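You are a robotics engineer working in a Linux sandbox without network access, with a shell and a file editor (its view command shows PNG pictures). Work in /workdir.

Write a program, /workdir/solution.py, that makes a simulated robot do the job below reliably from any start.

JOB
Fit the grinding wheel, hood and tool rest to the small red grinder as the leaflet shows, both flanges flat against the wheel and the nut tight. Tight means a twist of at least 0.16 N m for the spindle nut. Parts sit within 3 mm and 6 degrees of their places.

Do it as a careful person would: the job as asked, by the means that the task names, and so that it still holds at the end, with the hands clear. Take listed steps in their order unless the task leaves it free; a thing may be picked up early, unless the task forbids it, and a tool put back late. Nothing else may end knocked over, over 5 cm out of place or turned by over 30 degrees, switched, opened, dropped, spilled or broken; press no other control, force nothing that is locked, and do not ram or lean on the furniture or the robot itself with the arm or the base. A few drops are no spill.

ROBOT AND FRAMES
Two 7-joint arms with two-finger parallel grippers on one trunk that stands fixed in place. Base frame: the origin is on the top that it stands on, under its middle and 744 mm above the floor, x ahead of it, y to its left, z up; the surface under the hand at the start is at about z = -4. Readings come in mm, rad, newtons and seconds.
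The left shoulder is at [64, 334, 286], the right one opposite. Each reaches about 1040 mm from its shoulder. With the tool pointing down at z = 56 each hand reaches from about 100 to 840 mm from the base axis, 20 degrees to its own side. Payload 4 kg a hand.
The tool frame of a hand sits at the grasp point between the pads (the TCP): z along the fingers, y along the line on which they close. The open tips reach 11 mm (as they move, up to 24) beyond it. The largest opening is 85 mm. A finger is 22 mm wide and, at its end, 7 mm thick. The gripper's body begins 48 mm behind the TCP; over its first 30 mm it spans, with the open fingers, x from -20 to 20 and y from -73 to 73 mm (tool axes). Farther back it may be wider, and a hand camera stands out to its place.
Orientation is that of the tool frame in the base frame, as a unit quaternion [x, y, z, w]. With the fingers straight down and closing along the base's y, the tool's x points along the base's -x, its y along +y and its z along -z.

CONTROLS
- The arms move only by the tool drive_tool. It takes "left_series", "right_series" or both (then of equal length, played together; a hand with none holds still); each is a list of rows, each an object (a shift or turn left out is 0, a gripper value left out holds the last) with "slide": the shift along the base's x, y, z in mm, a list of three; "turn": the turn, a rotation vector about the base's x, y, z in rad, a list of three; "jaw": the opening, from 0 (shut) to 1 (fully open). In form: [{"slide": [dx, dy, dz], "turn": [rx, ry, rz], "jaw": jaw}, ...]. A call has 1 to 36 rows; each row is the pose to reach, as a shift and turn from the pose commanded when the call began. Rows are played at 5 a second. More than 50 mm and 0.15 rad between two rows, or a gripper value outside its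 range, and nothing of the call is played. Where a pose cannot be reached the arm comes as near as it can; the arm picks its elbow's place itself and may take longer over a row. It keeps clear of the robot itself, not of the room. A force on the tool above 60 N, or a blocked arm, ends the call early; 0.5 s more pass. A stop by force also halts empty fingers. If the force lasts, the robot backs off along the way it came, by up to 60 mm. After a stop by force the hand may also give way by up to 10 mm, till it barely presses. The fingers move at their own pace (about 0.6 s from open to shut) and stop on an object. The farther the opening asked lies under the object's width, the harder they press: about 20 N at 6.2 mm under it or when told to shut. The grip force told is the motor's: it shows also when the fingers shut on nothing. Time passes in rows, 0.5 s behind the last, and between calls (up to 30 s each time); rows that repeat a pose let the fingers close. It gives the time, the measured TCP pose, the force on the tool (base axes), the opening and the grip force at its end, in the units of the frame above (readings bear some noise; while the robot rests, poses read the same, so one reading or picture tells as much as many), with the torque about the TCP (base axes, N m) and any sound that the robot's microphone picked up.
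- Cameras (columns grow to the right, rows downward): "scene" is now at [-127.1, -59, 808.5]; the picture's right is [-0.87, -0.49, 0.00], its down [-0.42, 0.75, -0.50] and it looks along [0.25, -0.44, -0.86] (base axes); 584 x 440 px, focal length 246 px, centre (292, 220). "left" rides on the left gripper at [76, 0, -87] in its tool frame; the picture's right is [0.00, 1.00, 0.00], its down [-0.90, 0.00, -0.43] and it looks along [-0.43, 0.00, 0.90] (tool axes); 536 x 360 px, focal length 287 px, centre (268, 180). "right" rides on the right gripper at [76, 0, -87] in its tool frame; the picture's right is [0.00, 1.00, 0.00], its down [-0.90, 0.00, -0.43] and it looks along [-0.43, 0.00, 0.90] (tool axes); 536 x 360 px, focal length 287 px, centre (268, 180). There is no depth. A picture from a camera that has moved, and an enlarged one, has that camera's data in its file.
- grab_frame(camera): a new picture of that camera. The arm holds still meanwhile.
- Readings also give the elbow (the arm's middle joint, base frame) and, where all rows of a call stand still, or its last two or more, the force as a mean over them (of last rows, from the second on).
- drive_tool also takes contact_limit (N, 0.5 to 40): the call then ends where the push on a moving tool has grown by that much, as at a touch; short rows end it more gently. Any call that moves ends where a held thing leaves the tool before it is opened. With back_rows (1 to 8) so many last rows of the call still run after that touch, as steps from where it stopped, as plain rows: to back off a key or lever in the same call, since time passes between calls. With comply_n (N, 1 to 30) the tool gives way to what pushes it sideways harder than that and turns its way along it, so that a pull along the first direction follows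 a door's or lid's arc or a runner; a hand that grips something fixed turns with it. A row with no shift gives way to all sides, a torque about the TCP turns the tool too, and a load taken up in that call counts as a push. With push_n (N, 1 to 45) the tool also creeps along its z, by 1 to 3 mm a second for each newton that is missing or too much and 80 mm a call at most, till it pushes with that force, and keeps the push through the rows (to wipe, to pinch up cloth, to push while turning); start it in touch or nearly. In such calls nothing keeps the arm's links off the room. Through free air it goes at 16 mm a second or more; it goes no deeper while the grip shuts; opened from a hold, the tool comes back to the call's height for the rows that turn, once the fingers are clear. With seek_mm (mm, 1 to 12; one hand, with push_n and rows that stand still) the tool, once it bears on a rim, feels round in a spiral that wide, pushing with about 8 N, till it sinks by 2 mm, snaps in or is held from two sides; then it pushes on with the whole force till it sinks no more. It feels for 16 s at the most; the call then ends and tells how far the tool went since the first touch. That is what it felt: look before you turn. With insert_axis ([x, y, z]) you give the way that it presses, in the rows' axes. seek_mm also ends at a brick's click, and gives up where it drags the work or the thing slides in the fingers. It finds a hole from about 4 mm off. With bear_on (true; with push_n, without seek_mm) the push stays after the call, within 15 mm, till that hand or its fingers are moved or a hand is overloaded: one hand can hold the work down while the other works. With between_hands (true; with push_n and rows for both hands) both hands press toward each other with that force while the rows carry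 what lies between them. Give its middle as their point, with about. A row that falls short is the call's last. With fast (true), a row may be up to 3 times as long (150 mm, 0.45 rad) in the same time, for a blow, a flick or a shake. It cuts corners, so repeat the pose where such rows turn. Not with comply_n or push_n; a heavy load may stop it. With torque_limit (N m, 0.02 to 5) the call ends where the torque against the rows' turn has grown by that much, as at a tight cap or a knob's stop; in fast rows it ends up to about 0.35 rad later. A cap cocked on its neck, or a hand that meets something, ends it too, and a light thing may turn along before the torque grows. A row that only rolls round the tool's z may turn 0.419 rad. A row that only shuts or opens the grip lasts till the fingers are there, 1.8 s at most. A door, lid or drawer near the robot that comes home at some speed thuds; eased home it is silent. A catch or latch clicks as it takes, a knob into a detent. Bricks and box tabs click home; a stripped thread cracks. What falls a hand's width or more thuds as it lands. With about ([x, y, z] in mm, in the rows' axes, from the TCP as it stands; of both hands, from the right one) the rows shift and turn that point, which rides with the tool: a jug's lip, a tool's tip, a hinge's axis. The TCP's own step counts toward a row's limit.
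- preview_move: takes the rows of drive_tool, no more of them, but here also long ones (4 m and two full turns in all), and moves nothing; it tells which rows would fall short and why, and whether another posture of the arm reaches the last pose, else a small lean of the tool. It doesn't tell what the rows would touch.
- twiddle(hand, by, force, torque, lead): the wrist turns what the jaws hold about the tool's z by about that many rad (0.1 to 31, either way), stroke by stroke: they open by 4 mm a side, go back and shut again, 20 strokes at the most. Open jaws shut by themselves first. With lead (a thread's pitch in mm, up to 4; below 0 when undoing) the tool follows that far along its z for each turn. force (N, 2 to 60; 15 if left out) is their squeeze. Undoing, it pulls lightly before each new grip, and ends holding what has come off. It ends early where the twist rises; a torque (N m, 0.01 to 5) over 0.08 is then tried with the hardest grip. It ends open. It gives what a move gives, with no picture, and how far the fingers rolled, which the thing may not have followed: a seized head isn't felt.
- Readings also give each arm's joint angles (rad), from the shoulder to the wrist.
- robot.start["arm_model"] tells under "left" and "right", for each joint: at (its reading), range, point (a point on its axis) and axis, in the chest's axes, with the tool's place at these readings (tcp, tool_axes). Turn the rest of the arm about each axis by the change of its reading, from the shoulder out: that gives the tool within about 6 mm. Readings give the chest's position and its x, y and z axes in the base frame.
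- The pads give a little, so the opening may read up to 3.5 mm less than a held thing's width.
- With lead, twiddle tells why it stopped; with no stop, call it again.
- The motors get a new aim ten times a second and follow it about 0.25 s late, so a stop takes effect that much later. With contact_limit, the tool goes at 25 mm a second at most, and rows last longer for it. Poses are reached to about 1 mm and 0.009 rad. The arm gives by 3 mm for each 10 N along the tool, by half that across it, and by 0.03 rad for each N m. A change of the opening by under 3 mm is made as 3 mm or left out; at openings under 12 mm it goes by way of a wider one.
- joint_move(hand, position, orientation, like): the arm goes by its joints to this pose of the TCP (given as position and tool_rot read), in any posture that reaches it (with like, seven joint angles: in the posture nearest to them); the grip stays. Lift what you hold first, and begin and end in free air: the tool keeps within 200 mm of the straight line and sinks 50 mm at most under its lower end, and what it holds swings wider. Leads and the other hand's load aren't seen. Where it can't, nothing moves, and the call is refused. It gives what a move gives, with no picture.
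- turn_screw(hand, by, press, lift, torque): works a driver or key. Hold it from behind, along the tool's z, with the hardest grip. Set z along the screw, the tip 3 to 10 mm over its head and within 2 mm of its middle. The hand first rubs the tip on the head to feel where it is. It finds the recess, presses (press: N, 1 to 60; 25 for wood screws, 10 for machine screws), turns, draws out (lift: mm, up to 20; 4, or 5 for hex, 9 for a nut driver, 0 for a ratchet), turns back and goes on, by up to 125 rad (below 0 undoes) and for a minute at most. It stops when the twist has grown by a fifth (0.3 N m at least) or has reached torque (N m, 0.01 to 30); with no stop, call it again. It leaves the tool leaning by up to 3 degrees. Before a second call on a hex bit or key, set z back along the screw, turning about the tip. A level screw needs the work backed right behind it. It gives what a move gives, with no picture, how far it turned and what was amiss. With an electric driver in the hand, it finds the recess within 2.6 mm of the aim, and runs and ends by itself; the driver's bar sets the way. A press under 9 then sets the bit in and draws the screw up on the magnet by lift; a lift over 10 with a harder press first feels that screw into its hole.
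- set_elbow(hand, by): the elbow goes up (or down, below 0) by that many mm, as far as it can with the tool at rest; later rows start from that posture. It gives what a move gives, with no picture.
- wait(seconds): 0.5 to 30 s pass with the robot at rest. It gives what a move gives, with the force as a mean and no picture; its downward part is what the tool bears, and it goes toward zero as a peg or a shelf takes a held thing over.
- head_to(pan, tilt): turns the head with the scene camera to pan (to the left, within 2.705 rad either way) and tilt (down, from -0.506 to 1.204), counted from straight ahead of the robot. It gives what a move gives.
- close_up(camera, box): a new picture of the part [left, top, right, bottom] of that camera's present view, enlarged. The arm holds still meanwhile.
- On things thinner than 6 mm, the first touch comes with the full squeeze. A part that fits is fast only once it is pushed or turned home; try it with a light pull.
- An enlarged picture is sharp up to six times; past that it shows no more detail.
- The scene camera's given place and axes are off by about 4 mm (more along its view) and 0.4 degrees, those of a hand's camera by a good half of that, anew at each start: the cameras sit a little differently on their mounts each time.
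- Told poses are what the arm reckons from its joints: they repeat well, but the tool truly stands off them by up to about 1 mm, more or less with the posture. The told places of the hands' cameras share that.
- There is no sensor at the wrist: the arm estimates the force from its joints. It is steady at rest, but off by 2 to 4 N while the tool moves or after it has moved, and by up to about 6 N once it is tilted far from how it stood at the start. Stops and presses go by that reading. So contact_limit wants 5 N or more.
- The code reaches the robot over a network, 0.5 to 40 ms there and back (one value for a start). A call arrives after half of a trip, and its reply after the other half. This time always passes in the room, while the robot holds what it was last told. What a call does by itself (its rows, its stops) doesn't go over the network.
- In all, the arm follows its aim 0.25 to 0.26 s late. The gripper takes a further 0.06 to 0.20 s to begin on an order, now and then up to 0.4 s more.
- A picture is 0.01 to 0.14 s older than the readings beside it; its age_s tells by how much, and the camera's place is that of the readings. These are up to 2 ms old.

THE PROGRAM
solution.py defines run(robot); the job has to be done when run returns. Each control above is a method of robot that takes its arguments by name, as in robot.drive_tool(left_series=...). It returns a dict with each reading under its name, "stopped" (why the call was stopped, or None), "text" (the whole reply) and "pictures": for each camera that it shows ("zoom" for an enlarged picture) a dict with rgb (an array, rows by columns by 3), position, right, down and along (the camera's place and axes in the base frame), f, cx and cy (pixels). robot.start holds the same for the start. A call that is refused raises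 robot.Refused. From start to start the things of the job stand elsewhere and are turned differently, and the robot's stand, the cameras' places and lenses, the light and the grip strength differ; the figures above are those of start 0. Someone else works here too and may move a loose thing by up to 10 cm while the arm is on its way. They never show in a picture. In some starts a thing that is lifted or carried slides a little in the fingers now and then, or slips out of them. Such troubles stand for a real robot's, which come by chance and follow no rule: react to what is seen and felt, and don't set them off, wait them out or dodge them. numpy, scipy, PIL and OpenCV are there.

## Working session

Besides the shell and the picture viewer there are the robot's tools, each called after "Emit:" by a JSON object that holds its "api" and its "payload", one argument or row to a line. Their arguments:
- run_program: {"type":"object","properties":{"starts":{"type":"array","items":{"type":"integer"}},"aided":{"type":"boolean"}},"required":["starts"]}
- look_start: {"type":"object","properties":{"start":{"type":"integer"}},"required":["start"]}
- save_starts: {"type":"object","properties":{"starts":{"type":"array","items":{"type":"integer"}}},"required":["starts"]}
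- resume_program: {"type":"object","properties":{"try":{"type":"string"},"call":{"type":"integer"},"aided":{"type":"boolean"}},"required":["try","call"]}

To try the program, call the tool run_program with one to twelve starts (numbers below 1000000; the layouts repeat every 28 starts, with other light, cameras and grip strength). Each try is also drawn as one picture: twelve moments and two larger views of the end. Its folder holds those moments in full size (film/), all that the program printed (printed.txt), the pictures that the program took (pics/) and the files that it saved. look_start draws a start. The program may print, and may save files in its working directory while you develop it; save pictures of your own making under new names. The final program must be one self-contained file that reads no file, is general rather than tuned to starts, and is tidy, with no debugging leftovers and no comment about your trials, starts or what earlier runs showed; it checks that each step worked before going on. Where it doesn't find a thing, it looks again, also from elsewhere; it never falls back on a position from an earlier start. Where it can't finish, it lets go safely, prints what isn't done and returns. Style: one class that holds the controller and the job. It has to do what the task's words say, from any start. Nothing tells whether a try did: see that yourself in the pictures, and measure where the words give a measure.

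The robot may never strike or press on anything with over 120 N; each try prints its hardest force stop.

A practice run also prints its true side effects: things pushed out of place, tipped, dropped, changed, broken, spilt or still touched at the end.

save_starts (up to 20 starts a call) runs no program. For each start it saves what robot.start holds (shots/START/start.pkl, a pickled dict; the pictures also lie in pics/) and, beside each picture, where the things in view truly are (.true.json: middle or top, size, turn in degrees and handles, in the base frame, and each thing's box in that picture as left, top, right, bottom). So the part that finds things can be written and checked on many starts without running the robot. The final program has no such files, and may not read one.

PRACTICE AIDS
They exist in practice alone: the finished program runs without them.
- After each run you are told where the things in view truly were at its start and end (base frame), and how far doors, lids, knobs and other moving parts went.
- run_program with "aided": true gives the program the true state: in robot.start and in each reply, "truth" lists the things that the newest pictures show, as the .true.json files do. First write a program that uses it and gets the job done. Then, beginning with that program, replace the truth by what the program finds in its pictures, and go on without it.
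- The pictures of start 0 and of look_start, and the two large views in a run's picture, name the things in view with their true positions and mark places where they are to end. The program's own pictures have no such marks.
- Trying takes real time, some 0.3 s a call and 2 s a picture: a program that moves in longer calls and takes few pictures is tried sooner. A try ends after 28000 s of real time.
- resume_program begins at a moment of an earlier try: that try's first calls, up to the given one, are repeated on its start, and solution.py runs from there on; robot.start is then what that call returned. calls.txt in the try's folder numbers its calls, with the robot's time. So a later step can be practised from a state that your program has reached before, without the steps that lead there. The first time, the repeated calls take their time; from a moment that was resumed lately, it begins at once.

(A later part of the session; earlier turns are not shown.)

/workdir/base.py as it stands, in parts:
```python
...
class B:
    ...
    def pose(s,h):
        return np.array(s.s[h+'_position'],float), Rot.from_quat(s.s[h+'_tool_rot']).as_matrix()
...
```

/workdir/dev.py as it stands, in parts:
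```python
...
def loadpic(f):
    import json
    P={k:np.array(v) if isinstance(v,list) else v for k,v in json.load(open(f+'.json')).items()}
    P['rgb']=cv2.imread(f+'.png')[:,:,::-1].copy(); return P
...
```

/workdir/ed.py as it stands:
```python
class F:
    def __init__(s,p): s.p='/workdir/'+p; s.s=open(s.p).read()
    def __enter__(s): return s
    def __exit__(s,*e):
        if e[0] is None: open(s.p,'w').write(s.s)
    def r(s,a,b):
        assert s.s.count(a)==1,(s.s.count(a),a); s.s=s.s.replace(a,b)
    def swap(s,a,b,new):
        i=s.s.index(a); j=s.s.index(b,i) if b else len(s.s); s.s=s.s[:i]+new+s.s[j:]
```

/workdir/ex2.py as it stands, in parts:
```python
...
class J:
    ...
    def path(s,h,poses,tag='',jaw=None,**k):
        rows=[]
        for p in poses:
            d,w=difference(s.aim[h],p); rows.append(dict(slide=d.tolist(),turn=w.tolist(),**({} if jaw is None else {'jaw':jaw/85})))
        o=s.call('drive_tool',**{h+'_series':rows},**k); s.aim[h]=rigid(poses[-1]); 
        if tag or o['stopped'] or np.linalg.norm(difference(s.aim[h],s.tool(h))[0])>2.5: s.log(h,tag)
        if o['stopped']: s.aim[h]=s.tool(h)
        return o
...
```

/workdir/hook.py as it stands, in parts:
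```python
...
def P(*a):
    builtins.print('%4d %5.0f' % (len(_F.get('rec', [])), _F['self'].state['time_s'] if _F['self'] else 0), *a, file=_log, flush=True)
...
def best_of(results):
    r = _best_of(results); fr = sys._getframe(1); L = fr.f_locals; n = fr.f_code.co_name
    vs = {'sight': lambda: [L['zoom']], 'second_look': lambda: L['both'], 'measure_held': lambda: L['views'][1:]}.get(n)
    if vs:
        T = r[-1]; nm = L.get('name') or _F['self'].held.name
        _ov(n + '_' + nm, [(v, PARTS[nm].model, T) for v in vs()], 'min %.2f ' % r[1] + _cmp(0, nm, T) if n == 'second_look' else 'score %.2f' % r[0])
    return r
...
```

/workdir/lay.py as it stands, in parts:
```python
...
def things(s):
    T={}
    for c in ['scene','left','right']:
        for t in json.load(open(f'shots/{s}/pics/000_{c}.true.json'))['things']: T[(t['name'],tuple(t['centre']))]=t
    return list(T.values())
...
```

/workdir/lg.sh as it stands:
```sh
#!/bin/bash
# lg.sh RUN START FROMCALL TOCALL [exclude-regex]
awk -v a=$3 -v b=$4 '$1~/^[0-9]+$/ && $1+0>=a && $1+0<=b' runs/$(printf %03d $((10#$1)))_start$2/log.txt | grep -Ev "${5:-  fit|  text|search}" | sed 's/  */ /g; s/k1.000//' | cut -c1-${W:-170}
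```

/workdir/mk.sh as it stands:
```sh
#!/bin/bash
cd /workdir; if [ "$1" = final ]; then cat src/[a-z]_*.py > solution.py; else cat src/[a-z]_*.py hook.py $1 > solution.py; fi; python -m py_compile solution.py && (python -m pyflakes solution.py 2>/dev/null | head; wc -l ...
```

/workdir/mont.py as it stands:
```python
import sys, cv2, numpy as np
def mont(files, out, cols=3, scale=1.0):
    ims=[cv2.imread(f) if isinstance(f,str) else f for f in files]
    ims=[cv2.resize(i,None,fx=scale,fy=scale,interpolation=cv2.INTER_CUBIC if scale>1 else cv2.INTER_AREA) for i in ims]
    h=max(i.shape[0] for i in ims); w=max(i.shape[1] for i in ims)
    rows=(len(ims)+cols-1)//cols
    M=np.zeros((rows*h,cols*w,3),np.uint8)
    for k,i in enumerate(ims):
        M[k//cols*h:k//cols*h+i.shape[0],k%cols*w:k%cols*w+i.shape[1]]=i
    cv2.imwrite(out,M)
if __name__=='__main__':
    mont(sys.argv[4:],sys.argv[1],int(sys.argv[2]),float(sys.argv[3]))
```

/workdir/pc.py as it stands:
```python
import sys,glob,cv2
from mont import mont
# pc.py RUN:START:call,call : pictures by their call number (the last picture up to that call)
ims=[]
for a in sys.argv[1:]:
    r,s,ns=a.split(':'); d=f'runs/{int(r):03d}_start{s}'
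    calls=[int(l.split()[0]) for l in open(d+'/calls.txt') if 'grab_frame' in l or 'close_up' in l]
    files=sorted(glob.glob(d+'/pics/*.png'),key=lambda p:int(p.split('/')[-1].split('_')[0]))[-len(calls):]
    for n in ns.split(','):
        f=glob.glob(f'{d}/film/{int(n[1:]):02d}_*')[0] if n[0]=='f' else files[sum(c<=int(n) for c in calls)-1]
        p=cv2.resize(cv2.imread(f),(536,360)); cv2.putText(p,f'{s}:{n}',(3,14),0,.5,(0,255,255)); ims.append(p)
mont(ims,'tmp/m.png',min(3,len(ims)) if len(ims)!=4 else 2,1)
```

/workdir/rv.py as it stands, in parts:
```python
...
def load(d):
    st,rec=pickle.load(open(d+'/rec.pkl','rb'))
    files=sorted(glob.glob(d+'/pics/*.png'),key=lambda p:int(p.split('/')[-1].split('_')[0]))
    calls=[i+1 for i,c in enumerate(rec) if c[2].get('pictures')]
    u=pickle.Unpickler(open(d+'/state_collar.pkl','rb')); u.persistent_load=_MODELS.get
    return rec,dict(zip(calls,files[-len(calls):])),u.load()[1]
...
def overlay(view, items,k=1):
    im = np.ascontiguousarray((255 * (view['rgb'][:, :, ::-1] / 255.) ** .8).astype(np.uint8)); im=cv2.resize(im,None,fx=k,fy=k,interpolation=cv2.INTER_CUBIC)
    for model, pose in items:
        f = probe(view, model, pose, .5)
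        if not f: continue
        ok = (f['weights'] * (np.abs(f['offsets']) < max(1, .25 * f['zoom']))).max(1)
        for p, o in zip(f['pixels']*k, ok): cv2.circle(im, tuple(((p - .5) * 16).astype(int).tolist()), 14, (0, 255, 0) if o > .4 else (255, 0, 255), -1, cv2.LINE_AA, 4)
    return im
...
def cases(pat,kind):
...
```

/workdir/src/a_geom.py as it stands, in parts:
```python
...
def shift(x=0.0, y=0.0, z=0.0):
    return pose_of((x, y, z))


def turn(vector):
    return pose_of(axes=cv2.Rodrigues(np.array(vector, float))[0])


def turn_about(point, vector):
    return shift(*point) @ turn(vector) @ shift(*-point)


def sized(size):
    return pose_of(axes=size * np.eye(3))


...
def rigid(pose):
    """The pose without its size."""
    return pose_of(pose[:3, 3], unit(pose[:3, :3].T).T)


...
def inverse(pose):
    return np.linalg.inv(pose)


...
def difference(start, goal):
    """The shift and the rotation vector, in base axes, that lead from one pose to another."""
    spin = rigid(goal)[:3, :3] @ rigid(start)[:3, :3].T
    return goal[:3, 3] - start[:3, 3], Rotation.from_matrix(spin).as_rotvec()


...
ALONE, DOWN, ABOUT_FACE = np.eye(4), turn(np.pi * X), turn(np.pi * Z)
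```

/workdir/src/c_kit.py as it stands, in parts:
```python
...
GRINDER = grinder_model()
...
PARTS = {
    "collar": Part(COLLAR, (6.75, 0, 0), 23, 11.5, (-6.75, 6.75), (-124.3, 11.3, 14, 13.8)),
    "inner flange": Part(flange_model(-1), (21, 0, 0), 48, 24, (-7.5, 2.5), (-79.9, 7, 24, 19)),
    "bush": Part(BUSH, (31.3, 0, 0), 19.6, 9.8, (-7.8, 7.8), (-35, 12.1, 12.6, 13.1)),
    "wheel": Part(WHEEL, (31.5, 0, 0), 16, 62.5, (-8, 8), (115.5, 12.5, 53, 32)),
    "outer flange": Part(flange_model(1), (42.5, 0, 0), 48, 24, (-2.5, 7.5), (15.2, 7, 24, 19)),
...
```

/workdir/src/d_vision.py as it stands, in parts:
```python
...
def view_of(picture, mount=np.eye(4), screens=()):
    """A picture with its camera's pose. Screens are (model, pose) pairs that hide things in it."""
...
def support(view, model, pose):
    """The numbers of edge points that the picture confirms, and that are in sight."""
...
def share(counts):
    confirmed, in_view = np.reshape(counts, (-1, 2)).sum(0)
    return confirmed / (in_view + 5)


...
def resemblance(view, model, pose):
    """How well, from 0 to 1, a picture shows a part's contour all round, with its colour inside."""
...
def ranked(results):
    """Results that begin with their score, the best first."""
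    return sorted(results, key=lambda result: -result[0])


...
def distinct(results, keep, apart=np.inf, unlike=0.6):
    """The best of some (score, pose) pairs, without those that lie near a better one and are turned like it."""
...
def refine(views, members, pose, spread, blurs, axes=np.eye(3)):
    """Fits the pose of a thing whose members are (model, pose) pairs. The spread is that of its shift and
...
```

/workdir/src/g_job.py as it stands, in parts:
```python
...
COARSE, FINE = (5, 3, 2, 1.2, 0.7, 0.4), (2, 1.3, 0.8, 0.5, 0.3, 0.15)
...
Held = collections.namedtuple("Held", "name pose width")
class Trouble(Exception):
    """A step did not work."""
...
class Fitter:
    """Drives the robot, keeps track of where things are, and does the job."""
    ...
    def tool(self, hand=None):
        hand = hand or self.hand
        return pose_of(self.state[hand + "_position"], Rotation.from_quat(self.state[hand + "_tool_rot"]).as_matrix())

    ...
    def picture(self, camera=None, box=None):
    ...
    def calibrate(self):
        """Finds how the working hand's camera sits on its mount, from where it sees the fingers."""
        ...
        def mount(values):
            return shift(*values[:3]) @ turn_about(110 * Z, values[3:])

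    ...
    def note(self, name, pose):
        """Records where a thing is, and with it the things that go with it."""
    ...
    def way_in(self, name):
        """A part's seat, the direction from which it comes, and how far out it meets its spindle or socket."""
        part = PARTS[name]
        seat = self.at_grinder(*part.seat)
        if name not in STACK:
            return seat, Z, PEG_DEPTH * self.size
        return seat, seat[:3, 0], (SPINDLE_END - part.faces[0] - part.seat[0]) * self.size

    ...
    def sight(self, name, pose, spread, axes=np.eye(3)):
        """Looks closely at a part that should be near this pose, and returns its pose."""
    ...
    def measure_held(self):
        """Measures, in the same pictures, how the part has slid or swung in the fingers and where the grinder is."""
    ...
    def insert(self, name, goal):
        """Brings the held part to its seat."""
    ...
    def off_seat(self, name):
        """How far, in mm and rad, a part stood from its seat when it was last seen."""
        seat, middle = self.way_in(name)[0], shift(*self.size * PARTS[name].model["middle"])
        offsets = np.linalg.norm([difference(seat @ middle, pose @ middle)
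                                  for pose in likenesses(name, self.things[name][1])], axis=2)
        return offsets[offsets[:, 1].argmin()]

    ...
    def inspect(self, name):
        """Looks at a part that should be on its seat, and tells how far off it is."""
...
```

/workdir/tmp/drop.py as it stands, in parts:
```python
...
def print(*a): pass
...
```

```bash
cd /workdir && cat > tmp/c272.py <<'E'
import sys; sys.path.insert(0,'/workdir')
from rv import *
import dev
D='runs/079_start272/pics/'
def setup():
    f=Fitter(type('R',(),{'start':pickle.load(open('shots/272/start.pkl','rb'))})); f.hand='right'; f.queue=[]
    def at(name,width):
        p=loadpic(D+name); tool=view_of(p)['camera']@inverse(f.lens['right'])
        f.state=dict(f.state,right_position=tool[:3,3],right_tool_rot=Rotation.from_matrix(tool[:3,:3]).as_quat(),right_gripper_width=width); return p
    f.at=at
    def call(control,**k):
        p=loadpic(D+f.queue.pop(0)); return {'pictures':{'zoom':p,'right':p}}
    f.call=call
    def jaw(o): at(f.queue[0],30.2 if o<50 else 85.2)
    f.jaw=jaw; f.queue=['002_zoom','004_right']; f.calibrate()
    g=shift(504,-416,89)@turn(np.radians(-51.4)*Z)@sized(.95)@shift(x=-31.5)
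    f.at('877_right',85.2); f.queue=['877_right','879_zoom']; vs=[f.picture(),f.picture(box=1)]
    f.at('845_zoom',85.2); f.queue=['845_zoom']; vs.append(f.picture(box=1))
    c,g=refine(vs,[(GRINDER,ALONE)],g,(3,3,0,0,0,.03,.02),(3,*FINE)); f.note('grinder',g)
    for n in list(PARTS)[:-1]: f.things[n]=(PARTS[n].model,f.way_in(n)[0]@sized(f.size))
    return f
if __name__=='__main__':
    f=setup(); N='tool rest'; m=PARTS[N].model; print(f.mount['right'][:3,3],f.size,f.things['grinder'][1][:3,3])
    seat=f.way_in(N)[0]; rel=lambda p:((inverse(seat)@p)[:3,3],Rotation.from_matrix((inverse(seat)@rigid(p))[:3,:3]).as_rotvec())
    f.at('852_zoom',56); f.queue=['852_zoom']; p0=f.sight(N,shift(369,-161,22+24.1*f.size)@turn(np.radians(-83)*Z),(2,2,.2,.005,.005,.04,0)); print('stand',p0[:3,3])
    held=inverse(f.tool()@shift(z=45))@p0; f.things.pop(N)
    f.at('861_right',45); f.held=Held(N,held,45.); print('guess',*rel(f.tool()@held)); f.queue=['861_right','862_zoom']
    _b=dev.best_of
    def bo(r):
        r=ranked(r)
        for s,p in distinct(r,5,1,.03): print('  %.2f'%s,*rel(p))
        return r[0]
    dev.best_of=bo; f.remeasure_grinder=lambda v:V.extend(v); V=[]
    try: f.measure_held()
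    except Trouble as t: print(t)
    f.queue=['862_zoom']; v=f.picture(box=1)
    ims=[overlay(v,[(m,f.tool()@f.held.pose)],1.5)]; f.held=None
    f.at('871_zoom',85.2); f.queue=['871_zoom']*3; f.things[N]=(m,seat)
    try: print(f.inspect(N),f.off_seat(N))
    except Trouble as t: print(t)
    v=f.picture(box=1); ims.append(overlay(v,[f.things[N]],1.5)); print('res',resemblance(v,*f.things[N]))
    cv2.imwrite('tmp/m2.png',np.hstack([cv2.resize(i,(804,540)) for i in ims]))
E
python tmp/c272.py
```

```text
[ 1.84  0.44 -4.96] 0.9556562228623325 [ 483.22 -391.68   89.  ]
stand [ 369.37 -161.4    44.33]
guess [ 1.48 -0.27 47.07] [ 0.01 -0.    0.  ]
  1.39 [ 0.69  1.39 44.91] [-0.23  0.    0.01]
  1.38 [ 1.   -0.42 40.43] [0.06 0.02 0.01]
  1.37 [ 1.04  1.69 39.66] [-0.   -0.32 -3.12]
  1.37 [ 0.48  1.68 45.68] [-0.28  0.    0.01]
  1.18 [ 0.76 -0.2  39.02] [ 0.01 -0.    0.01]
  0.52 [ 2.27  3.54 -0.  ] [ 0.   -0.    0.01]
  0.47 [1.01 0.83 0.  ] [ 0.   -0.    0.01]
4.201921126310054 [4.2  0.01]
res 0.5130866629868662
```

View /workdir/tmp/m2.png

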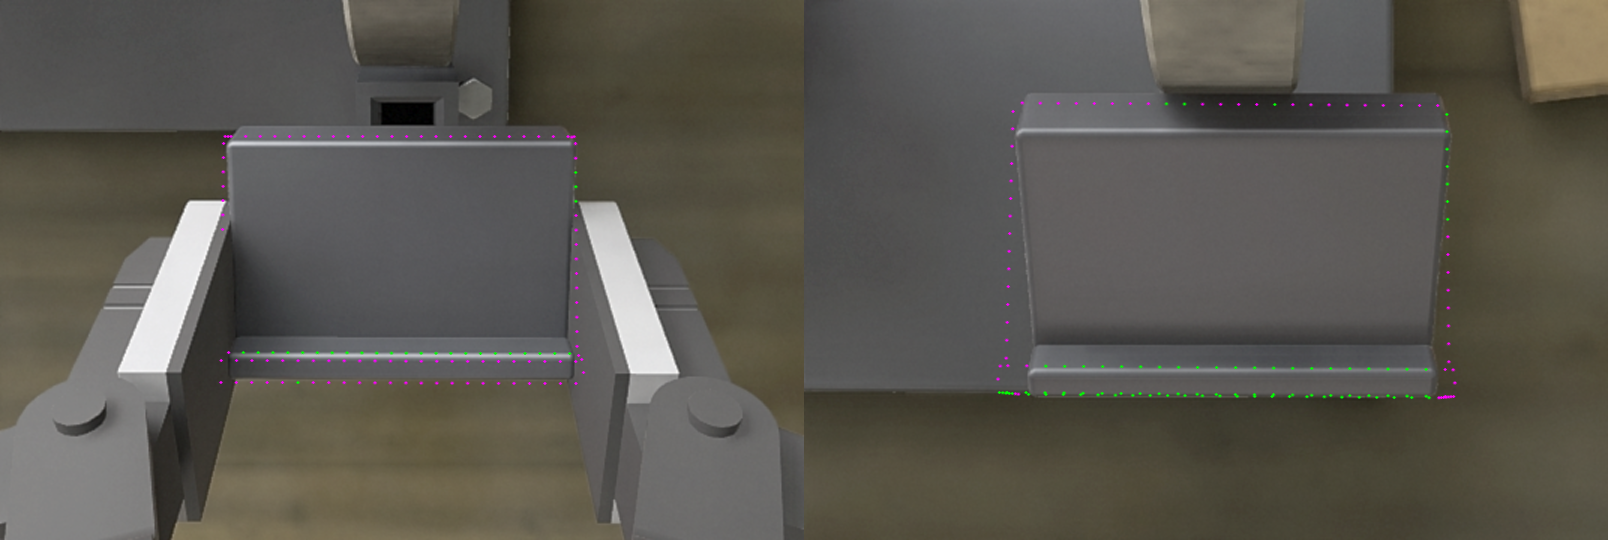

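```bash
cd /workdir && cat > tmp/c272b.py <<'E'
import sys; sys.path.insert(0,'/workdir/tmp')
from c272 import *
f=setup(); N='tool rest'; m=PARTS[N].model
seat=f.way_in(N)[0]; rel=lambda p:((inverse(seat)@p)[:3,3],Rotation.from_matrix((inverse(seat)@rigid(p))[:3,:3]).as_rotvec())
ims=[]
for nm,w,z in (('862_zoom',45,45),('871_zoom',85.2,0)):
    f.at(nm,w); f.queue=[nm]; v=f.picture(box=1); R=[]
    for t in np.arange(-.6,.9,.15):
        for dz in (0,-6):
            c,p=refine([v],[(m,ALONE)],seat@shift(z=z+dz)@turn(t*X)@sized(f.size),(2,2,3,.1,.01,.02,0),(3,*FINE),seat[:3,:3]); R.append((c,p))
    for c,p in distinct(R,4,1,.03): print(nm,'%.2f %.2f'%(c,resemblance(v,m,p)),*rel(p))
    ims.append(overlay(v,[(m,best_of(R)[1])],1.5))
cv2.imwrite('tmp/m2.png',np.hstack([cv2.resize(i,(804,540)) for i in ims]))
E
python tmp/c272b.py
```

```text
862_zoom 0.86 0.75 [ 1.11 -0.03 41.38] [-0.32  0.    0.01]
862_zoom 0.80 0.75 [-1.46 -1.31 33.98] [-0.45 -0.    0.01]
862_zoom 0.80 0.86 [ 0.71  1.23 44.62] [-0.48  0.01  0.01]
862_zoom 0.77 0.64 [ 0.95 -0.4  39.53] [0.1  0.02 0.01]
871_zoom 0.75 0.88 [  2.52   3.55 -13.71] [ 0.02 -0.    0.02]
871_zoom 0.74 0.79 [  1.99   5.2  -16.69] [-0.22  0.    0.02]
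871_zoom 0.61 0.90 [ 2.62  3.84 -9.07] [ 0.65 -0.03  0.01]
```

View /workdir/tmp/m2.png

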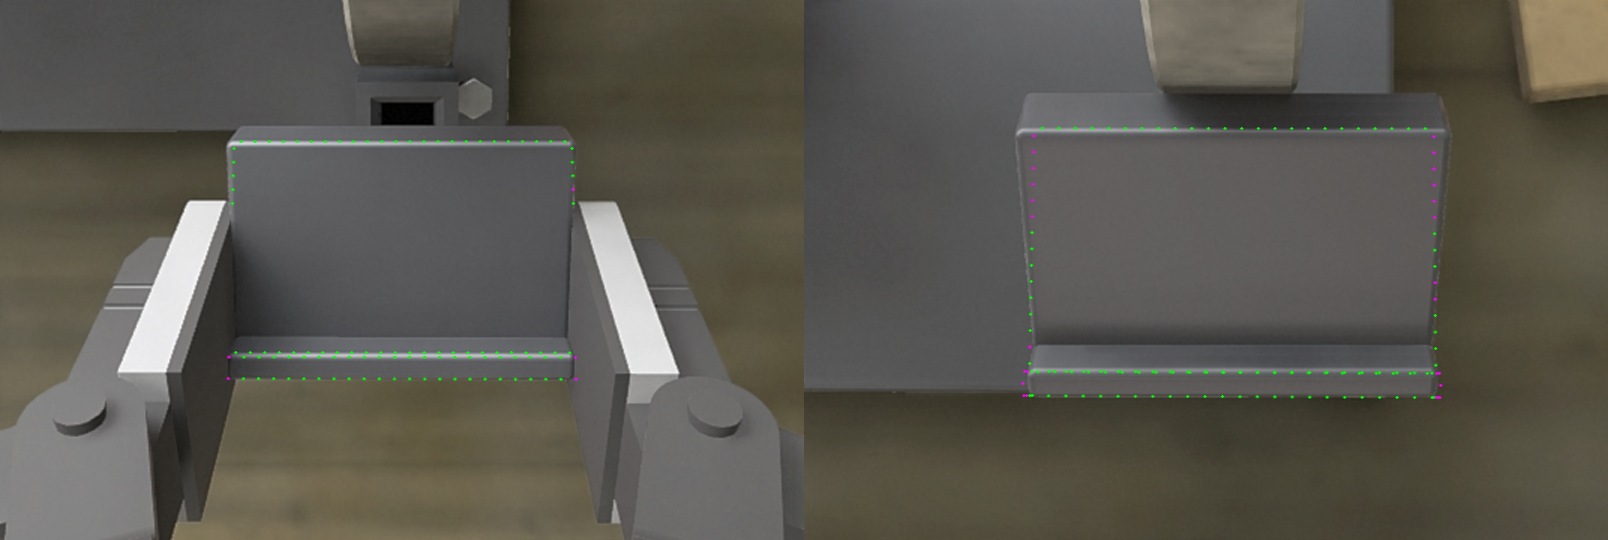

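```bash
cd /workdir && cat > tmp/ri.py <<'E'
import sys; sys.path.insert(0,'/workdir/tmp')
from c272 import *
N='tool rest'; m=PARTS[N].model; R=[]
def one(f,tag):
    V=[]; e=f.enlarge; f.enlarge=lambda *a:(V.append(e(*a)),V[-1])[1]
    try: off=f.inspect(N)
    except Trouble: print('trouble',tag); return
    v=V[0]; p=f.things[N][1]; seat=f.way_in(N)[0]; s,r=share(support(v,m,p)),resemblance(v,m,p); F=[]
    for t in (-.5,0,.5):
        c,q=refine([v],[(m,ALONE)],seat@shift(z=-6)@turn(t*X)@sized(f.size),(2,2,3,.1,.01,.02,0),(3,*FINE),seat[:3,:3]); F.append((c+resemblance(v,m,q),q))
    c,q=best_of(F); d=np.linalg.norm(difference(seat,q),axis=1)
    R.append((s+r,s,r,off,c-s-r,*d,tag))
f=setup(); f.at('871_zoom',85.2); f.queue=['871_zoom']; f.things[N]=(m,f.way_in(N)[0]); one(f,'272')
for d,n,make,a in cases('runs/0[3-7]*','inspect'):
    if a[0]==N:
        try: one(make(),d[5:]+':%d'%n)
        except (KeyError,IndexError,AttributeError) as e: pass
    load.cache_clear() if a[0]==N else 0
print(len(R),np.percentile([r[:5] for r in R],[1,5,25,50,95,99],axis=0))
for r in sorted(R)[:9]+sorted(R,key=lambda r:-r[4])[:8]: print(np.array(r[:-1]),r[-1])
E
timeout 560 python tmp/ri.py
```

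```text
trouble 060_start140:846
122 [[ 1.18  0.44  0.6   0.24 -0.4 ]
 [ 1.36  0.49  0.81  0.36 -0.22]
 [ 1.51  0.57  0.93  0.65  0.05]
 [ 1.58  0.62  0.98  0.89  0.13]
 [ 1.74  0.75  1.    1.79  0.35]
 [ 1.76  0.77  1.    2.33  0.39]]
[ 1.04  0.52  0.51  4.2   0.57 14.28  0.03] 272
[1.16 0.59 0.57 1.55 0.23 9.79 0.54] 063_start165:639
[ 1.26  0.57  0.69  1.05 -0.03  1.09  0.08] 035_start52:569
[1.27 0.49 0.78 1.68 0.08 2.96 0.1 ] 060_start138:1111
[1.27 0.56 0.71 1.41 0.05 2.54 0.02] 038_start115:559
[ 1.3   0.49  0.8   1.74 -0.08  3.34  0.16] 068_start174:544
[ 1.36  0.42  0.93  1.04 -0.37  2.46  0.28] 040_start78:474
[1.36 0.49 0.87 0.9  0.27 2.44 0.05] 039_start62:443
[1.37 0.61 0.76 1.95 0.38 5.67 0.48] 063_start161:685
[ 1.04  0.52  0.51  4.2   0.57 14.28  0.03] 272
[1.42 0.45 0.97 0.78 0.4  1.48 0.06] 060_start144:703
[1.47 0.5  0.98 0.9  0.38 1.17 0.06] 039_start63:438
[1.37 0.61 0.76 1.95 0.38 5.67 0.48] 063_start161:685
[1.48 0.49 0.99 0.85 0.36 1.46 0.04] 061_start74:832
[1.56 0.57 0.99 0.57 0.36 1.43 0.17] 047_start80:524
[1.53 0.54 0.99 1.12 0.35 1.95 0.06] 062_start149:662
[1.53 0.54 0.99 0.58 0.33 0.92 0.1 ] 040_start76:477
```

```bash
cd /workdir && python pc.py 63:165:639 60:140:846 35:52:569 63:161:685; python - <<'E'
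from PIL import Image
im=Image.open('tmp/m.png'); im.thumbnail((900,900)); im.save('tmp/m.png')
E
./lg.sh 63 165 625 660 | head -14
```

```text
 630 944 travel right [ 248.5 -590. 142.4] tilt 0.00 [-1. 0.3 0. 2.1 -0. 0.7 -1. ] plan [-0.9 0.3 0. 2.2 0. 0.7 -1.1]
 632 944 held tool rest [ 0.3 0.3 10.4] ERR [-1.4 0.7 0. ] true [250.0, -591.0, 108.0] yaw -84.0 tilt 0 G [ 328.1 -549.2 89.7] y-83.9 t0.0 k0.994
 635 951 push True [ 0.2 -0.2 0.9] F [-0. -1.9 11.9] ERR [-1.6 0.2 0.1] true [251.0, -590.0, 65.0] yaw -84.0 tilt 2
 640 955 sight tool rest [ 251. -589.2 88.2] y-84.0 t0.0 k0.994 ERR [-1. 0.8 -0.8] true [252.0, -590.0, 65.0] yaw -84.0 tilt 0
 640 955 OFF tool rest 1.5 0.002 [-0.2 1.5 0. ]
 640 955 note tool rest [ 249.5 -589.6 88.2] y-83.9 t0.0 k0.994 ERR [-2.5 0.4 -0.8] true [252.0, -590.0, 65.0] yaw -84.0 tilt 0
 644 959 travel right [ 291.3 -583.7 263.1] tilt 0.36 [-1.2 0. 0.1 2.1 0.4 0.9 -1.4] plan [-1.1 0. -0. 2.1 0.4 0.9 -1.3]
 647 960 sight hood [ 329.6 -581.2 88.3] y-84.0 t1.2 k0.994 ERR [-0.6 1.2 1.4] true [353.0, -580.0, 97.0] yaw -84.0 tilt 2
 647 960 OFF hood 2.3 0.021 [ 0.1 -1.9 -1.4]
 647 960 note hood [ 331.5 -580.9 89.7] y-83.9 t0.0 k0.994 ERR [1.5 1.6 2.3] true [353.0, -580.0, 97.0] yaw -84.0 tilt 2
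 647 960 cpu 115
```

View /workdir/tmp/m.png

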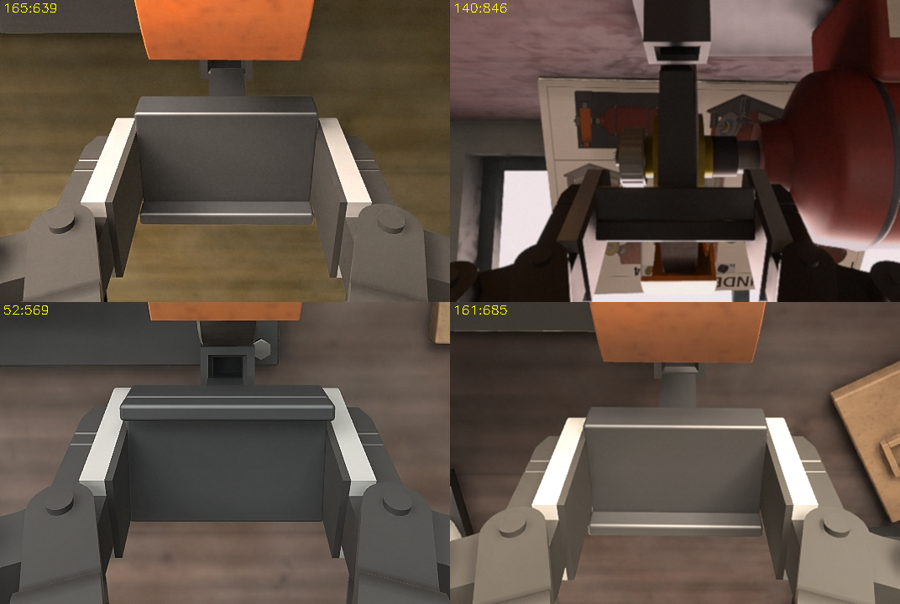

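```bash
cd /workdir && python - <<'E'
from ed import F
with F('src/g_job.py') as f:
    f.r('''    def sight(self, name, pose, spread, axes=np.eye(3)):
        """Looks closely at a part that should be near this pose, and returns its pose."""
''','''    def sight(self, name, pose, spread, axes=np.eye(3), likeness=0):
        """Looks closely at a part that should be near this pose and show so much likeness, and returns its pose."""
''')
    f.r('''        if confirmed < 0.4:
            raise Trouble(f"the {name} is not where it should be")
''','''        if confirmed < 0.4 or (likeness and resemblance(zoom, model, pose) < likeness):
            raise Trouble(f"the {name} is not where it should be")
''')
    f.r('''            spread = (1, 0.2, 0.1, 0, 0.01, 0.01, 0)
        else:
            guess, spread = seat, (0.3, 0.5, 0.5, 0.01, 0.002, 0.01, 0) if name == "hood" else (1, 1, 0, 0, 0, 0.02, 0)
        self.sight(name, guess, spread, seat[:3, :3])
        return self.off_seat(name)[0]
''','''            self.sight(name, guess, (1, 0.2, 0.1, 0, 0.01, 0.01, 0), seat[:3, :3])
        elif name == "hood":
            self.sight(name, seat, (0.3, 0.5, 0.5, 0.01, 0.002, 0.01, 0), seat[:3, :3])
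        else:  # from above, a tool rest that leans beside its socket looks much like one in it
            self.sight(name, seat, (1, 1, 0, 0, 0, 0.02, 0), seat[:3, :3], likeness=0.65)
            if self.off_seat(name)[0] > 3:
                raise Trouble(f"the {name} may be beside its socket")
        return self.off_seat(name)[0]
''')
E
cat > tmp/wedge.py <<'E'
print = lambda *a: (P('PRINT', *a), builtins.print(*a) if 'tool rest' in str(a[0]) else 0)
_mh = Fitter.measure_held
def _mh2(self):
    _mh(self)
    if self.held.name == 'tool rest' and not _F.get('wedged'):
        _F['wedged'] = 1; self.held = self.held._replace(pose=self.held.pose @ turn_about(-4 * Z, -0.3 * X))
Fitter.measure_held = _mh2
E
./mk.sh tmp/wedge.py
```

```text
1970 solution.py
```

Emit:
{"api": "run_program", "payload": {
  "starts": [216,263,265,271],
  "aided": true
}}

```text
start 216: the program ran to its end; ended at 979 s after 666 calls; force stops 0; side effects: none; picture: runs/081_start216/film.png
truly, at the start (base frame, mm): spacer collar middle [555.0, -459.0, 14.0], turned 46.0 degrees; wheel flange middle [584.0, -488.0, 26.0], turned -134.0 degrees; reducing bush middle [616.0, -519.0, 12.0], turned 46.0 degrees; grinding wheel middle [719.0, -619.0, 62.0], turned 46.0 degrees; wheel flange middle [652.0, -554.0, 26.0], turned 46.0 degrees; tool rest middle [369.0, -161.0, 22.0], turned -83.0 degrees; wheel hood middle [129.0, -163.0, 62.0], turned -35.0 degrees; spindle nut middle [681.0, -583.0, 19.0], turned 46.0 degrees; burnt clutch shoe middle [252.0, 70.0, 3.0], turned -45.0 degrees; peg holder middle [205.0, -145.0, 10.0], turned -35.0 degrees
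truly, at the end (base frame, mm): spacer collar middle [488.0, -397.0, 88.0], turned 38.0 degrees; wheel flange middle [495.0, -406.0, 89.0], turned -142.0 degrees; reducing bush middle [503.0, -416.0, 88.0], turned 38.0 degrees; grinding wheel middle [503.0, -416.0, 88.0], turned 38.0 degrees; tool rest middle [442.0, -464.0, 65.0], turned -52.0 degrees; wheel hood middle [519.0, -404.0, 95.0], turned -52.0 degrees; spindle nut middle [518.0, -435.0, 89.0], turned -142.0 degrees; leaflet middle [771.0, -284.0, 118.0], turned -39.0 degrees; wheel rack middle [640.0, -542.0, 9.0], turned -44.0 degrees
the tool rest is not where it should be

start 263: the program ran to its end; ended at 787 s after 578 calls; force stops 0; side effects: none; picture: runs/081_start263/film.png
truly, at the start (base frame, mm): wheel flange middle [230.0, -74.0, 24.0], turned 171.0 degrees; reducing bush middle [223.0, -119.0, 11.0], turned -9.0 degrees; grinding wheel middle [201.0, -262.0, 61.0], turned -9.0 degrees; wheel flange middle [215.0, -169.0, 24.0], turned -9.0 degrees; tool rest middle [326.0, 397.0, 20.0], turned -29.0 degrees; wheel hood middle [184.0, 452.0, 61.0], turned -125.0 degrees; spindle nut middle [209.0, -209.0, 18.0], turned -9.0 degrees; leaflet middle [539.0, 83.0, 129.0], turned -93.0 degrees; wheel rack middle [218.0, -152.0, 7.0], turned -99.0 degrees; burnt clutch shoe middle [401.0, 570.0, 2.0], turned -87.0 degrees; peg holder middle [202.0, 375.0, 8.0], turned -125.0 degrees
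truly, at the end (base frame, mm): spacer collar middle [261.0, 65.0, 88.0], turned -4.0 degrees; grinding wheel middle [259.0, 41.0, 87.0], turned -4.0 degrees; wheel flange middle [258.0, 28.0, 88.0], turned -4.0 degrees; tool rest middle [180.0, 47.0, 64.0], turned -94.0 degrees; wheel hood middle [279.0, 40.0, 95.0], turned -94.0 degrees; spindle nut middle [257.0, 17.0, 88.0], turned -4.0 degrees; leaflet middle [539.0, 83.0, 129.0], turned -93.0 degrees; wheel rack middle [218.0, -152.0, 7.0], turned -99.0 degrees; peg holder middle [202.0, 375.0, 8.0], turned -125.0 degrees

start 265: the program ran to its end; ended at 1091 s after 726 calls; force stops 0; side effects: none; picture: runs/081_start265/film.png
truly, at the start (base frame, mm): spacer collar middle [191.0, -4.0, 15.0], turned 11.0 degrees; wheel flange middle [199.0, -44.0, 27.0], turned -169.0 degrees; reducing bush middle [208.0, -89.0, 13.0], turned 11.0 degrees; grinding wheel middle [237.0, -232.0, 64.0], turned 11.0 degrees; wheel flange middle [218.0, -139.0, 27.0], turned 11.0 degrees; tool rest middle [377.0, 493.0, 23.0], turned -101.0 degrees; wheel hood middle [149.0, 570.0, 64.0], turned -95.0 degrees; spindle nut middle [226.0, -180.0, 20.0], turned 11.0 degrees; leaflet middle [541.0, 115.0, 123.0], turned -90.0 degrees; wheel rack middle [215.0, -122.0, 10.0], turned -79.0 degrees; burnt clutch shoe middle [295.0, 678.0, 4.0], turned -77.0 degrees; peg holder middle [204.0, 512.0, 11.0], turned -95.0 degrees; burnt clutch shoe middle [288.0, 752.0, 4.0], turned -84.0 degrees
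truly, at the end (base frame, mm): spacer collar middle [244.0, 156.0, 91.0], turned 6.0 degrees; wheel flange middle [246.0, 144.0, 91.0], turned -174.0 degrees; grinding wheel middle [247.0, 131.0, 90.0], turned 6.0 degrees; wheel flange middle [248.0, 119.0, 91.0], turned 6.0 degrees; tool rest middle [168.0, 123.0, 66.0], turned -84.0 degrees; wheel hood middle [267.0, 133.0, 98.0], turned -84.0 degrees; spindle nut middle [250.0, 107.0, 91.0], turned 6.0 degrees; leaflet middle [541.0, 115.0, 123.0], turned -90.0 degrees; wheel rack middle [215.0, -122.0, 10.0], turned -79.0 degrees
the tool rest is not where it should be

start 271: the program ran to its end; ended at 744 s after 509 calls; force stops 0; side effects: none; picture: runs/081_start271/film.png
truly, at the start (base frame, mm): spacer collar middle [172.0, -552.0, 12.0], turned 7.0 degrees; wheel flange middle [177.0, -592.0, 23.0], turned -173.0 degrees; reducing bush middle [182.0, -637.0, 10.0], turned 7.0 degrees; grinding wheel middle [198.0, -777.0, 60.0], turned 7.0 degrees; wheel flange middle [188.0, -686.0, 23.0], turned 7.0 degrees; tool rest middle [215.0, -265.0, 29.0], turned -79.0 degrees; wheel hood middle [145.0, -230.0, 59.0], turned -67.0 degrees; spindle nut middle [192.0, -725.0, 17.0], turned 7.0 degrees; wheel rack middle [186.0, -669.0, 7.0], turned -83.0 degrees; burnt clutch shoe middle [395.0, -14.0, 1.0], turned -79.0 degrees; burnt clutch shoe middle [391.0, 61.0, 1.0], turned -86.0 degrees; relined clutch shoe middle [387.0, 134.0, 1.0], turned -99.0 degrees
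truly, at the end (base frame, mm): spacer collar middle [324.0, -531.0, 86.0], turned 4.0 degrees; wheel flange middle [324.0, -542.0, 86.0], turned -176.0 degrees; grinding wheel middle [325.0, -555.0, 85.0], turned 4.0 degrees; tool rest middle [249.0, -559.0, 62.0], turned -86.0 degrees; wheel hood middle [345.0, -553.0, 92.0], turned -86.0 degrees; spindle nut middle [327.0, -578.0, 86.0], turned 4.0 degrees; leaflet middle [583.0, -544.0, 128.0], turned -89.0 degrees; wheel rack middle [186.0, -669.0, 7.0], turned -83.0 degrees; peg holder middle [219.0, -255.0, 8.0], turned -67.0 degrees
```

```bash
cd /workdir && ./mk.sh final; for d in $(ls -d runs/* | tail -4); do echo == $d; awk '/held tool/{f=1} f' $d/log.txt | grep -E "PRINT|push|OFF tool|PLAN|note tool|held tool" | sed 's/  */ /g; s/ G \[.*//; s/ tips.*//' | cut -c1-150 | head -16; done
```

```text
1832 solution.py
== runs/081_start216
 564 823 held tool rest [7.8 0.1 6.1] ERR [-2.8 -2.7 0.5] true [442.0, -464.0, 111.0] yaw -52.0 tilt 1
 568 840 push True [-2. 3. -2.3] F [ 1.1 -2.4 0.8] ERR [-8.2 -6.1 -4.7] true [451.0, -455.0, 67.0] yaw -52.0 tilt 32
 573 844 PRINT the tool rest is not where it should be
 622 922 note tool rest [ 441.8 -461.1 77.6] y-53.0 t39.2 k0.953 ERR [-0.4 -0.6 -1.2] true [454.0, -452.0, 61.0] yaw -53.0 tilt 41
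 622 922 PLAN tool rest right final w46 c0.2
 639 946 held tool rest [-3. 0.6 17.8] ERR [ 3.4 3. -7.1] true [436.0, -468.0, 106.0] yaw -52.0 tilt 14
 642 953 push False [ 0. 0.1 16.9] F [-2.1 -2.4 11.9] ERR [ 3.9 2.9 -5.8] true [438.0, -468.0, 87.0] yaw -52.0 tilt 9
 645 954 held tool rest [-1.6 0.2 13.4] ERR [-0.4 0.4 -1.4] true [439.0, -469.0, 105.0] yaw -52.0 tilt 9
 648 960 push False [-0.2 0.5 21.7] F [-2.4 -4. 9.5] ERR [ 0.4 0.4 -1. ] true [445.0, -463.0, 87.0] yaw -52.0 tilt 3
 651 962 held tool rest [-1.5 0.1 13.9] ERR [ 0.3 -0.2 -2.2] true [446.0, -463.0, 100.0] yaw -52.0 tilt 3
 654 969 push True [ 2.2 -1.6 -1.7] F [ 0.4 -1.8 6.9] ERR [-0.5 -0.5 -2.3] true [442.0, -464.0, 65.0] yaw -51.0 tilt 2
 659 973 OFF tool rest 1.0 0.002 [-0.1 0.9 -0. ]
 659 973 note tool rest [ 441.6 -465. 87.3] y-51.6 t0.0 k0.953 ERR [-0.4 -1. -0.6] true [442.0, -464.0, 65.0] yaw -52.0 tilt 0
== runs/081_start263
 544 738 held tool rest [-0.9 -0.1 5.9] ERR [ 0.5 -0.4 -1. ] true [176.0, 47.0, 112.0] yaw -95.0 tilt 1
 547 745 push False [ 0. -0.6 21.3] F [-1.4 -1.7 12.8] ERR [-4.8 0.8 -1.9] true [184.0, 46.0, 87.0] yaw -94.0 tilt 20
 550 747 held tool rest [-0. 0.1 4.9] ERR [-1.7 0.5 -0.5] true [184.0, 46.0, 100.0] yaw -95.0 tilt 19
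 553 753 push False [ 0.5 -0.5 22.9] F [-1.9 -0.6 13.2] ERR [-1.4 0.2 -0.2] true [184.0, 48.0, 87.0] yaw -94.0 tilt 4
 556 754 held tool rest [-0. -0.2 4.9] ERR [-1.5 -0.1 0.2] true [184.0, 48.0, 98.0] yaw -94.0 tilt 4
 559 759 push False [ 0.4 0.4 23.3] F [-1.4 -0.6 12.2] ERR [-0.9 -0.1 0.2] true [181.0, 50.0, 87.0] yaw -94.0 tilt 4
 562 761 held tool rest [0.1 0.3 5. ] ERR [-1. -0.1 -0.4] true [181.0, 51.0, 98.0] yaw -94.0 tilt 4
 566 777 push True [-0.2 2. -0. ] F [-0.7 1.1 2.6] ERR [-1.6 0.8 -0.2] true [180.0, 47.0, 64.0] yaw -94.0 tilt 2
 571 781 OFF tool rest 0.9 0.002 [ 0. 0.9 -0. ]
 571 781 note tool rest [179.9 46.8 87. ] y-94.1 t0.0 k0.963 ERR [-0.1 -0.2 -0.2] true [180.0, 47.0, 64.0] yaw -94.0 tilt 0
== runs/081_start265
 648 964 held tool rest [-0.2 -0.2 5.9] ERR [ 0.9 -0.8 0.2] true [166.0, 124.0, 114.0] yaw -84.0 tilt 2
 655 976 push True [0. 3.6 1.1] F [-1.8 -0.7 7.4] ERR [-6.8 -1.7 -2.2] true [180.0, 125.0, 70.0] yaw -84.0 tilt 28
 660 980 PRINT the tool rest is not where it should be
 681 1014 note tool rest [170.4 124. 80.9] y-83.5 t41.4 k0.969 ERR [0.7 1.2 0.4] true [185.0, 125.0, 63.0] yaw -84.0 tilt 41
 681 1014 PLAN tool rest right final w47 c0.0
 705 1062 held tool rest [-2.5 0.7 2. ] ERR [ 2.2 0.2 -3.4] true [163.0, 123.0, 116.0] yaw -84.0 tilt 12
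 708 1072 push False [-0. 0.2 20.5] F [2.2 1.9 8.2] ERR [ 3.6 0. -2.9] true [164.0, 123.0, 90.0] yaw -84.0 tilt 1
 711 1073 held tool rest [-2.5 0.1 1.9] ERR [ 3.1 0.6 -2.6] true [164.0, 122.0, 104.0] yaw -84.0 tilt 2
 714 1080 push True [ 0.5 -0.5 -2.8] F [1.9 3.5 2.7] ERR [ 3. 0.7 -3.2] true [168.0, 123.0, 67.0] yaw -84.0 tilt 2
 719 1085 OFF tool rest 0.4 0.003 [ 0.1 0.4 -0. ]
 719 1085 note tool rest [168. 123. 90.] y-83.9 t0.0 k0.969 ERR [-0. 0. 0.6] true [168.0, 123.0, 66.0] yaw -84.0 tilt 0
== runs/081_start271
 475 697 held tool rest [0.8 0.3 6.7] ERR [ 0.1 0.6 -1.6] true [246.0, -560.0, 110.0] yaw -87.0 tilt 1
 478 704 push False [-0.2 -0.4 21. ] F [-3.5 -2.1 13.2] ERR [-4.8 0.1 -2.5] true [252.0, -559.0, 85.0] yaw -86.0 tilt 18
 481 706 held tool rest [1.3 0.5 5.4] ERR [-1.4 0.5 -0.6] true [252.0, -559.0, 97.0] yaw -86.0 tilt 18
 484 712 push False [ 0.4 0.1 22.9] F [-1.4 -2. 13.5] ERR [-1.8 0.5 0.4] true [253.0, -559.0, 84.0] yaw -86.0 tilt 4
 487 713 held tool rest [1.3 0.5 5.3] ERR [-1.9 1.5 0.1] true [253.0, -560.0, 95.0] yaw -86.0 tilt 4
 490 719 push False [ 1.7 -1.8 19.3] F [ 0.6 -5.5 6.5] ERR [-2.1 1.3 -0.2] true [248.0, -559.0, 81.0] yaw -87.0 tilt 4
 493 720 held tool rest [1.2 0.2 5.3] ERR [-1.5 -0.1 0.3] true [250.0, -557.0, 98.0] yaw -87.0 tilt 4
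 497 734 push True [1.8 2.3 0.4] F [ 1. -0.3 0.1] ERR [-1.1 0.5 -0.1] true [248.0, -560.0, 62.0] yaw -87.0 tilt 2
 502 738 OFF tool rest 0.7 0.001 [-0.1 0.7 -0. ]
 502 738 note tool rest [ 247.8 -559.3 84.1] y-86.4 t0.0 k0.939 ERR [-1.2 -0.3 -0.5] true [249.0, -559.0, 62.0] yaw -86.0 tilt 0
```

```bash
cd /workdir && cp solution.py old/solution_082.py; cp -r src old/src_ctx13c; wc -l solution.py; awk 'length>120' solution.py | wc -l; grep -n -i "hook\|debug\|truth\|open(" solution.py | head; python3 -c "import solution; print('ok')"; python3 -m pyflakes solution.py 2>/dev/null | head
```

```text
1832 solution.py
0
876:            self.note_open([self.shoulder[hand], self.aim[hand][:3, 3], -200 * X])
1026:    def note_open(self, points, margin=110):
1188:        self.note_open(carry(pose, model["edge"][:, :3]), 110 if upright(pose) and name not in STACK else 15)
1282:            self.note_open(carry(pose, [(-130, 0, 0), (130, 0, 0)]))
ok
```

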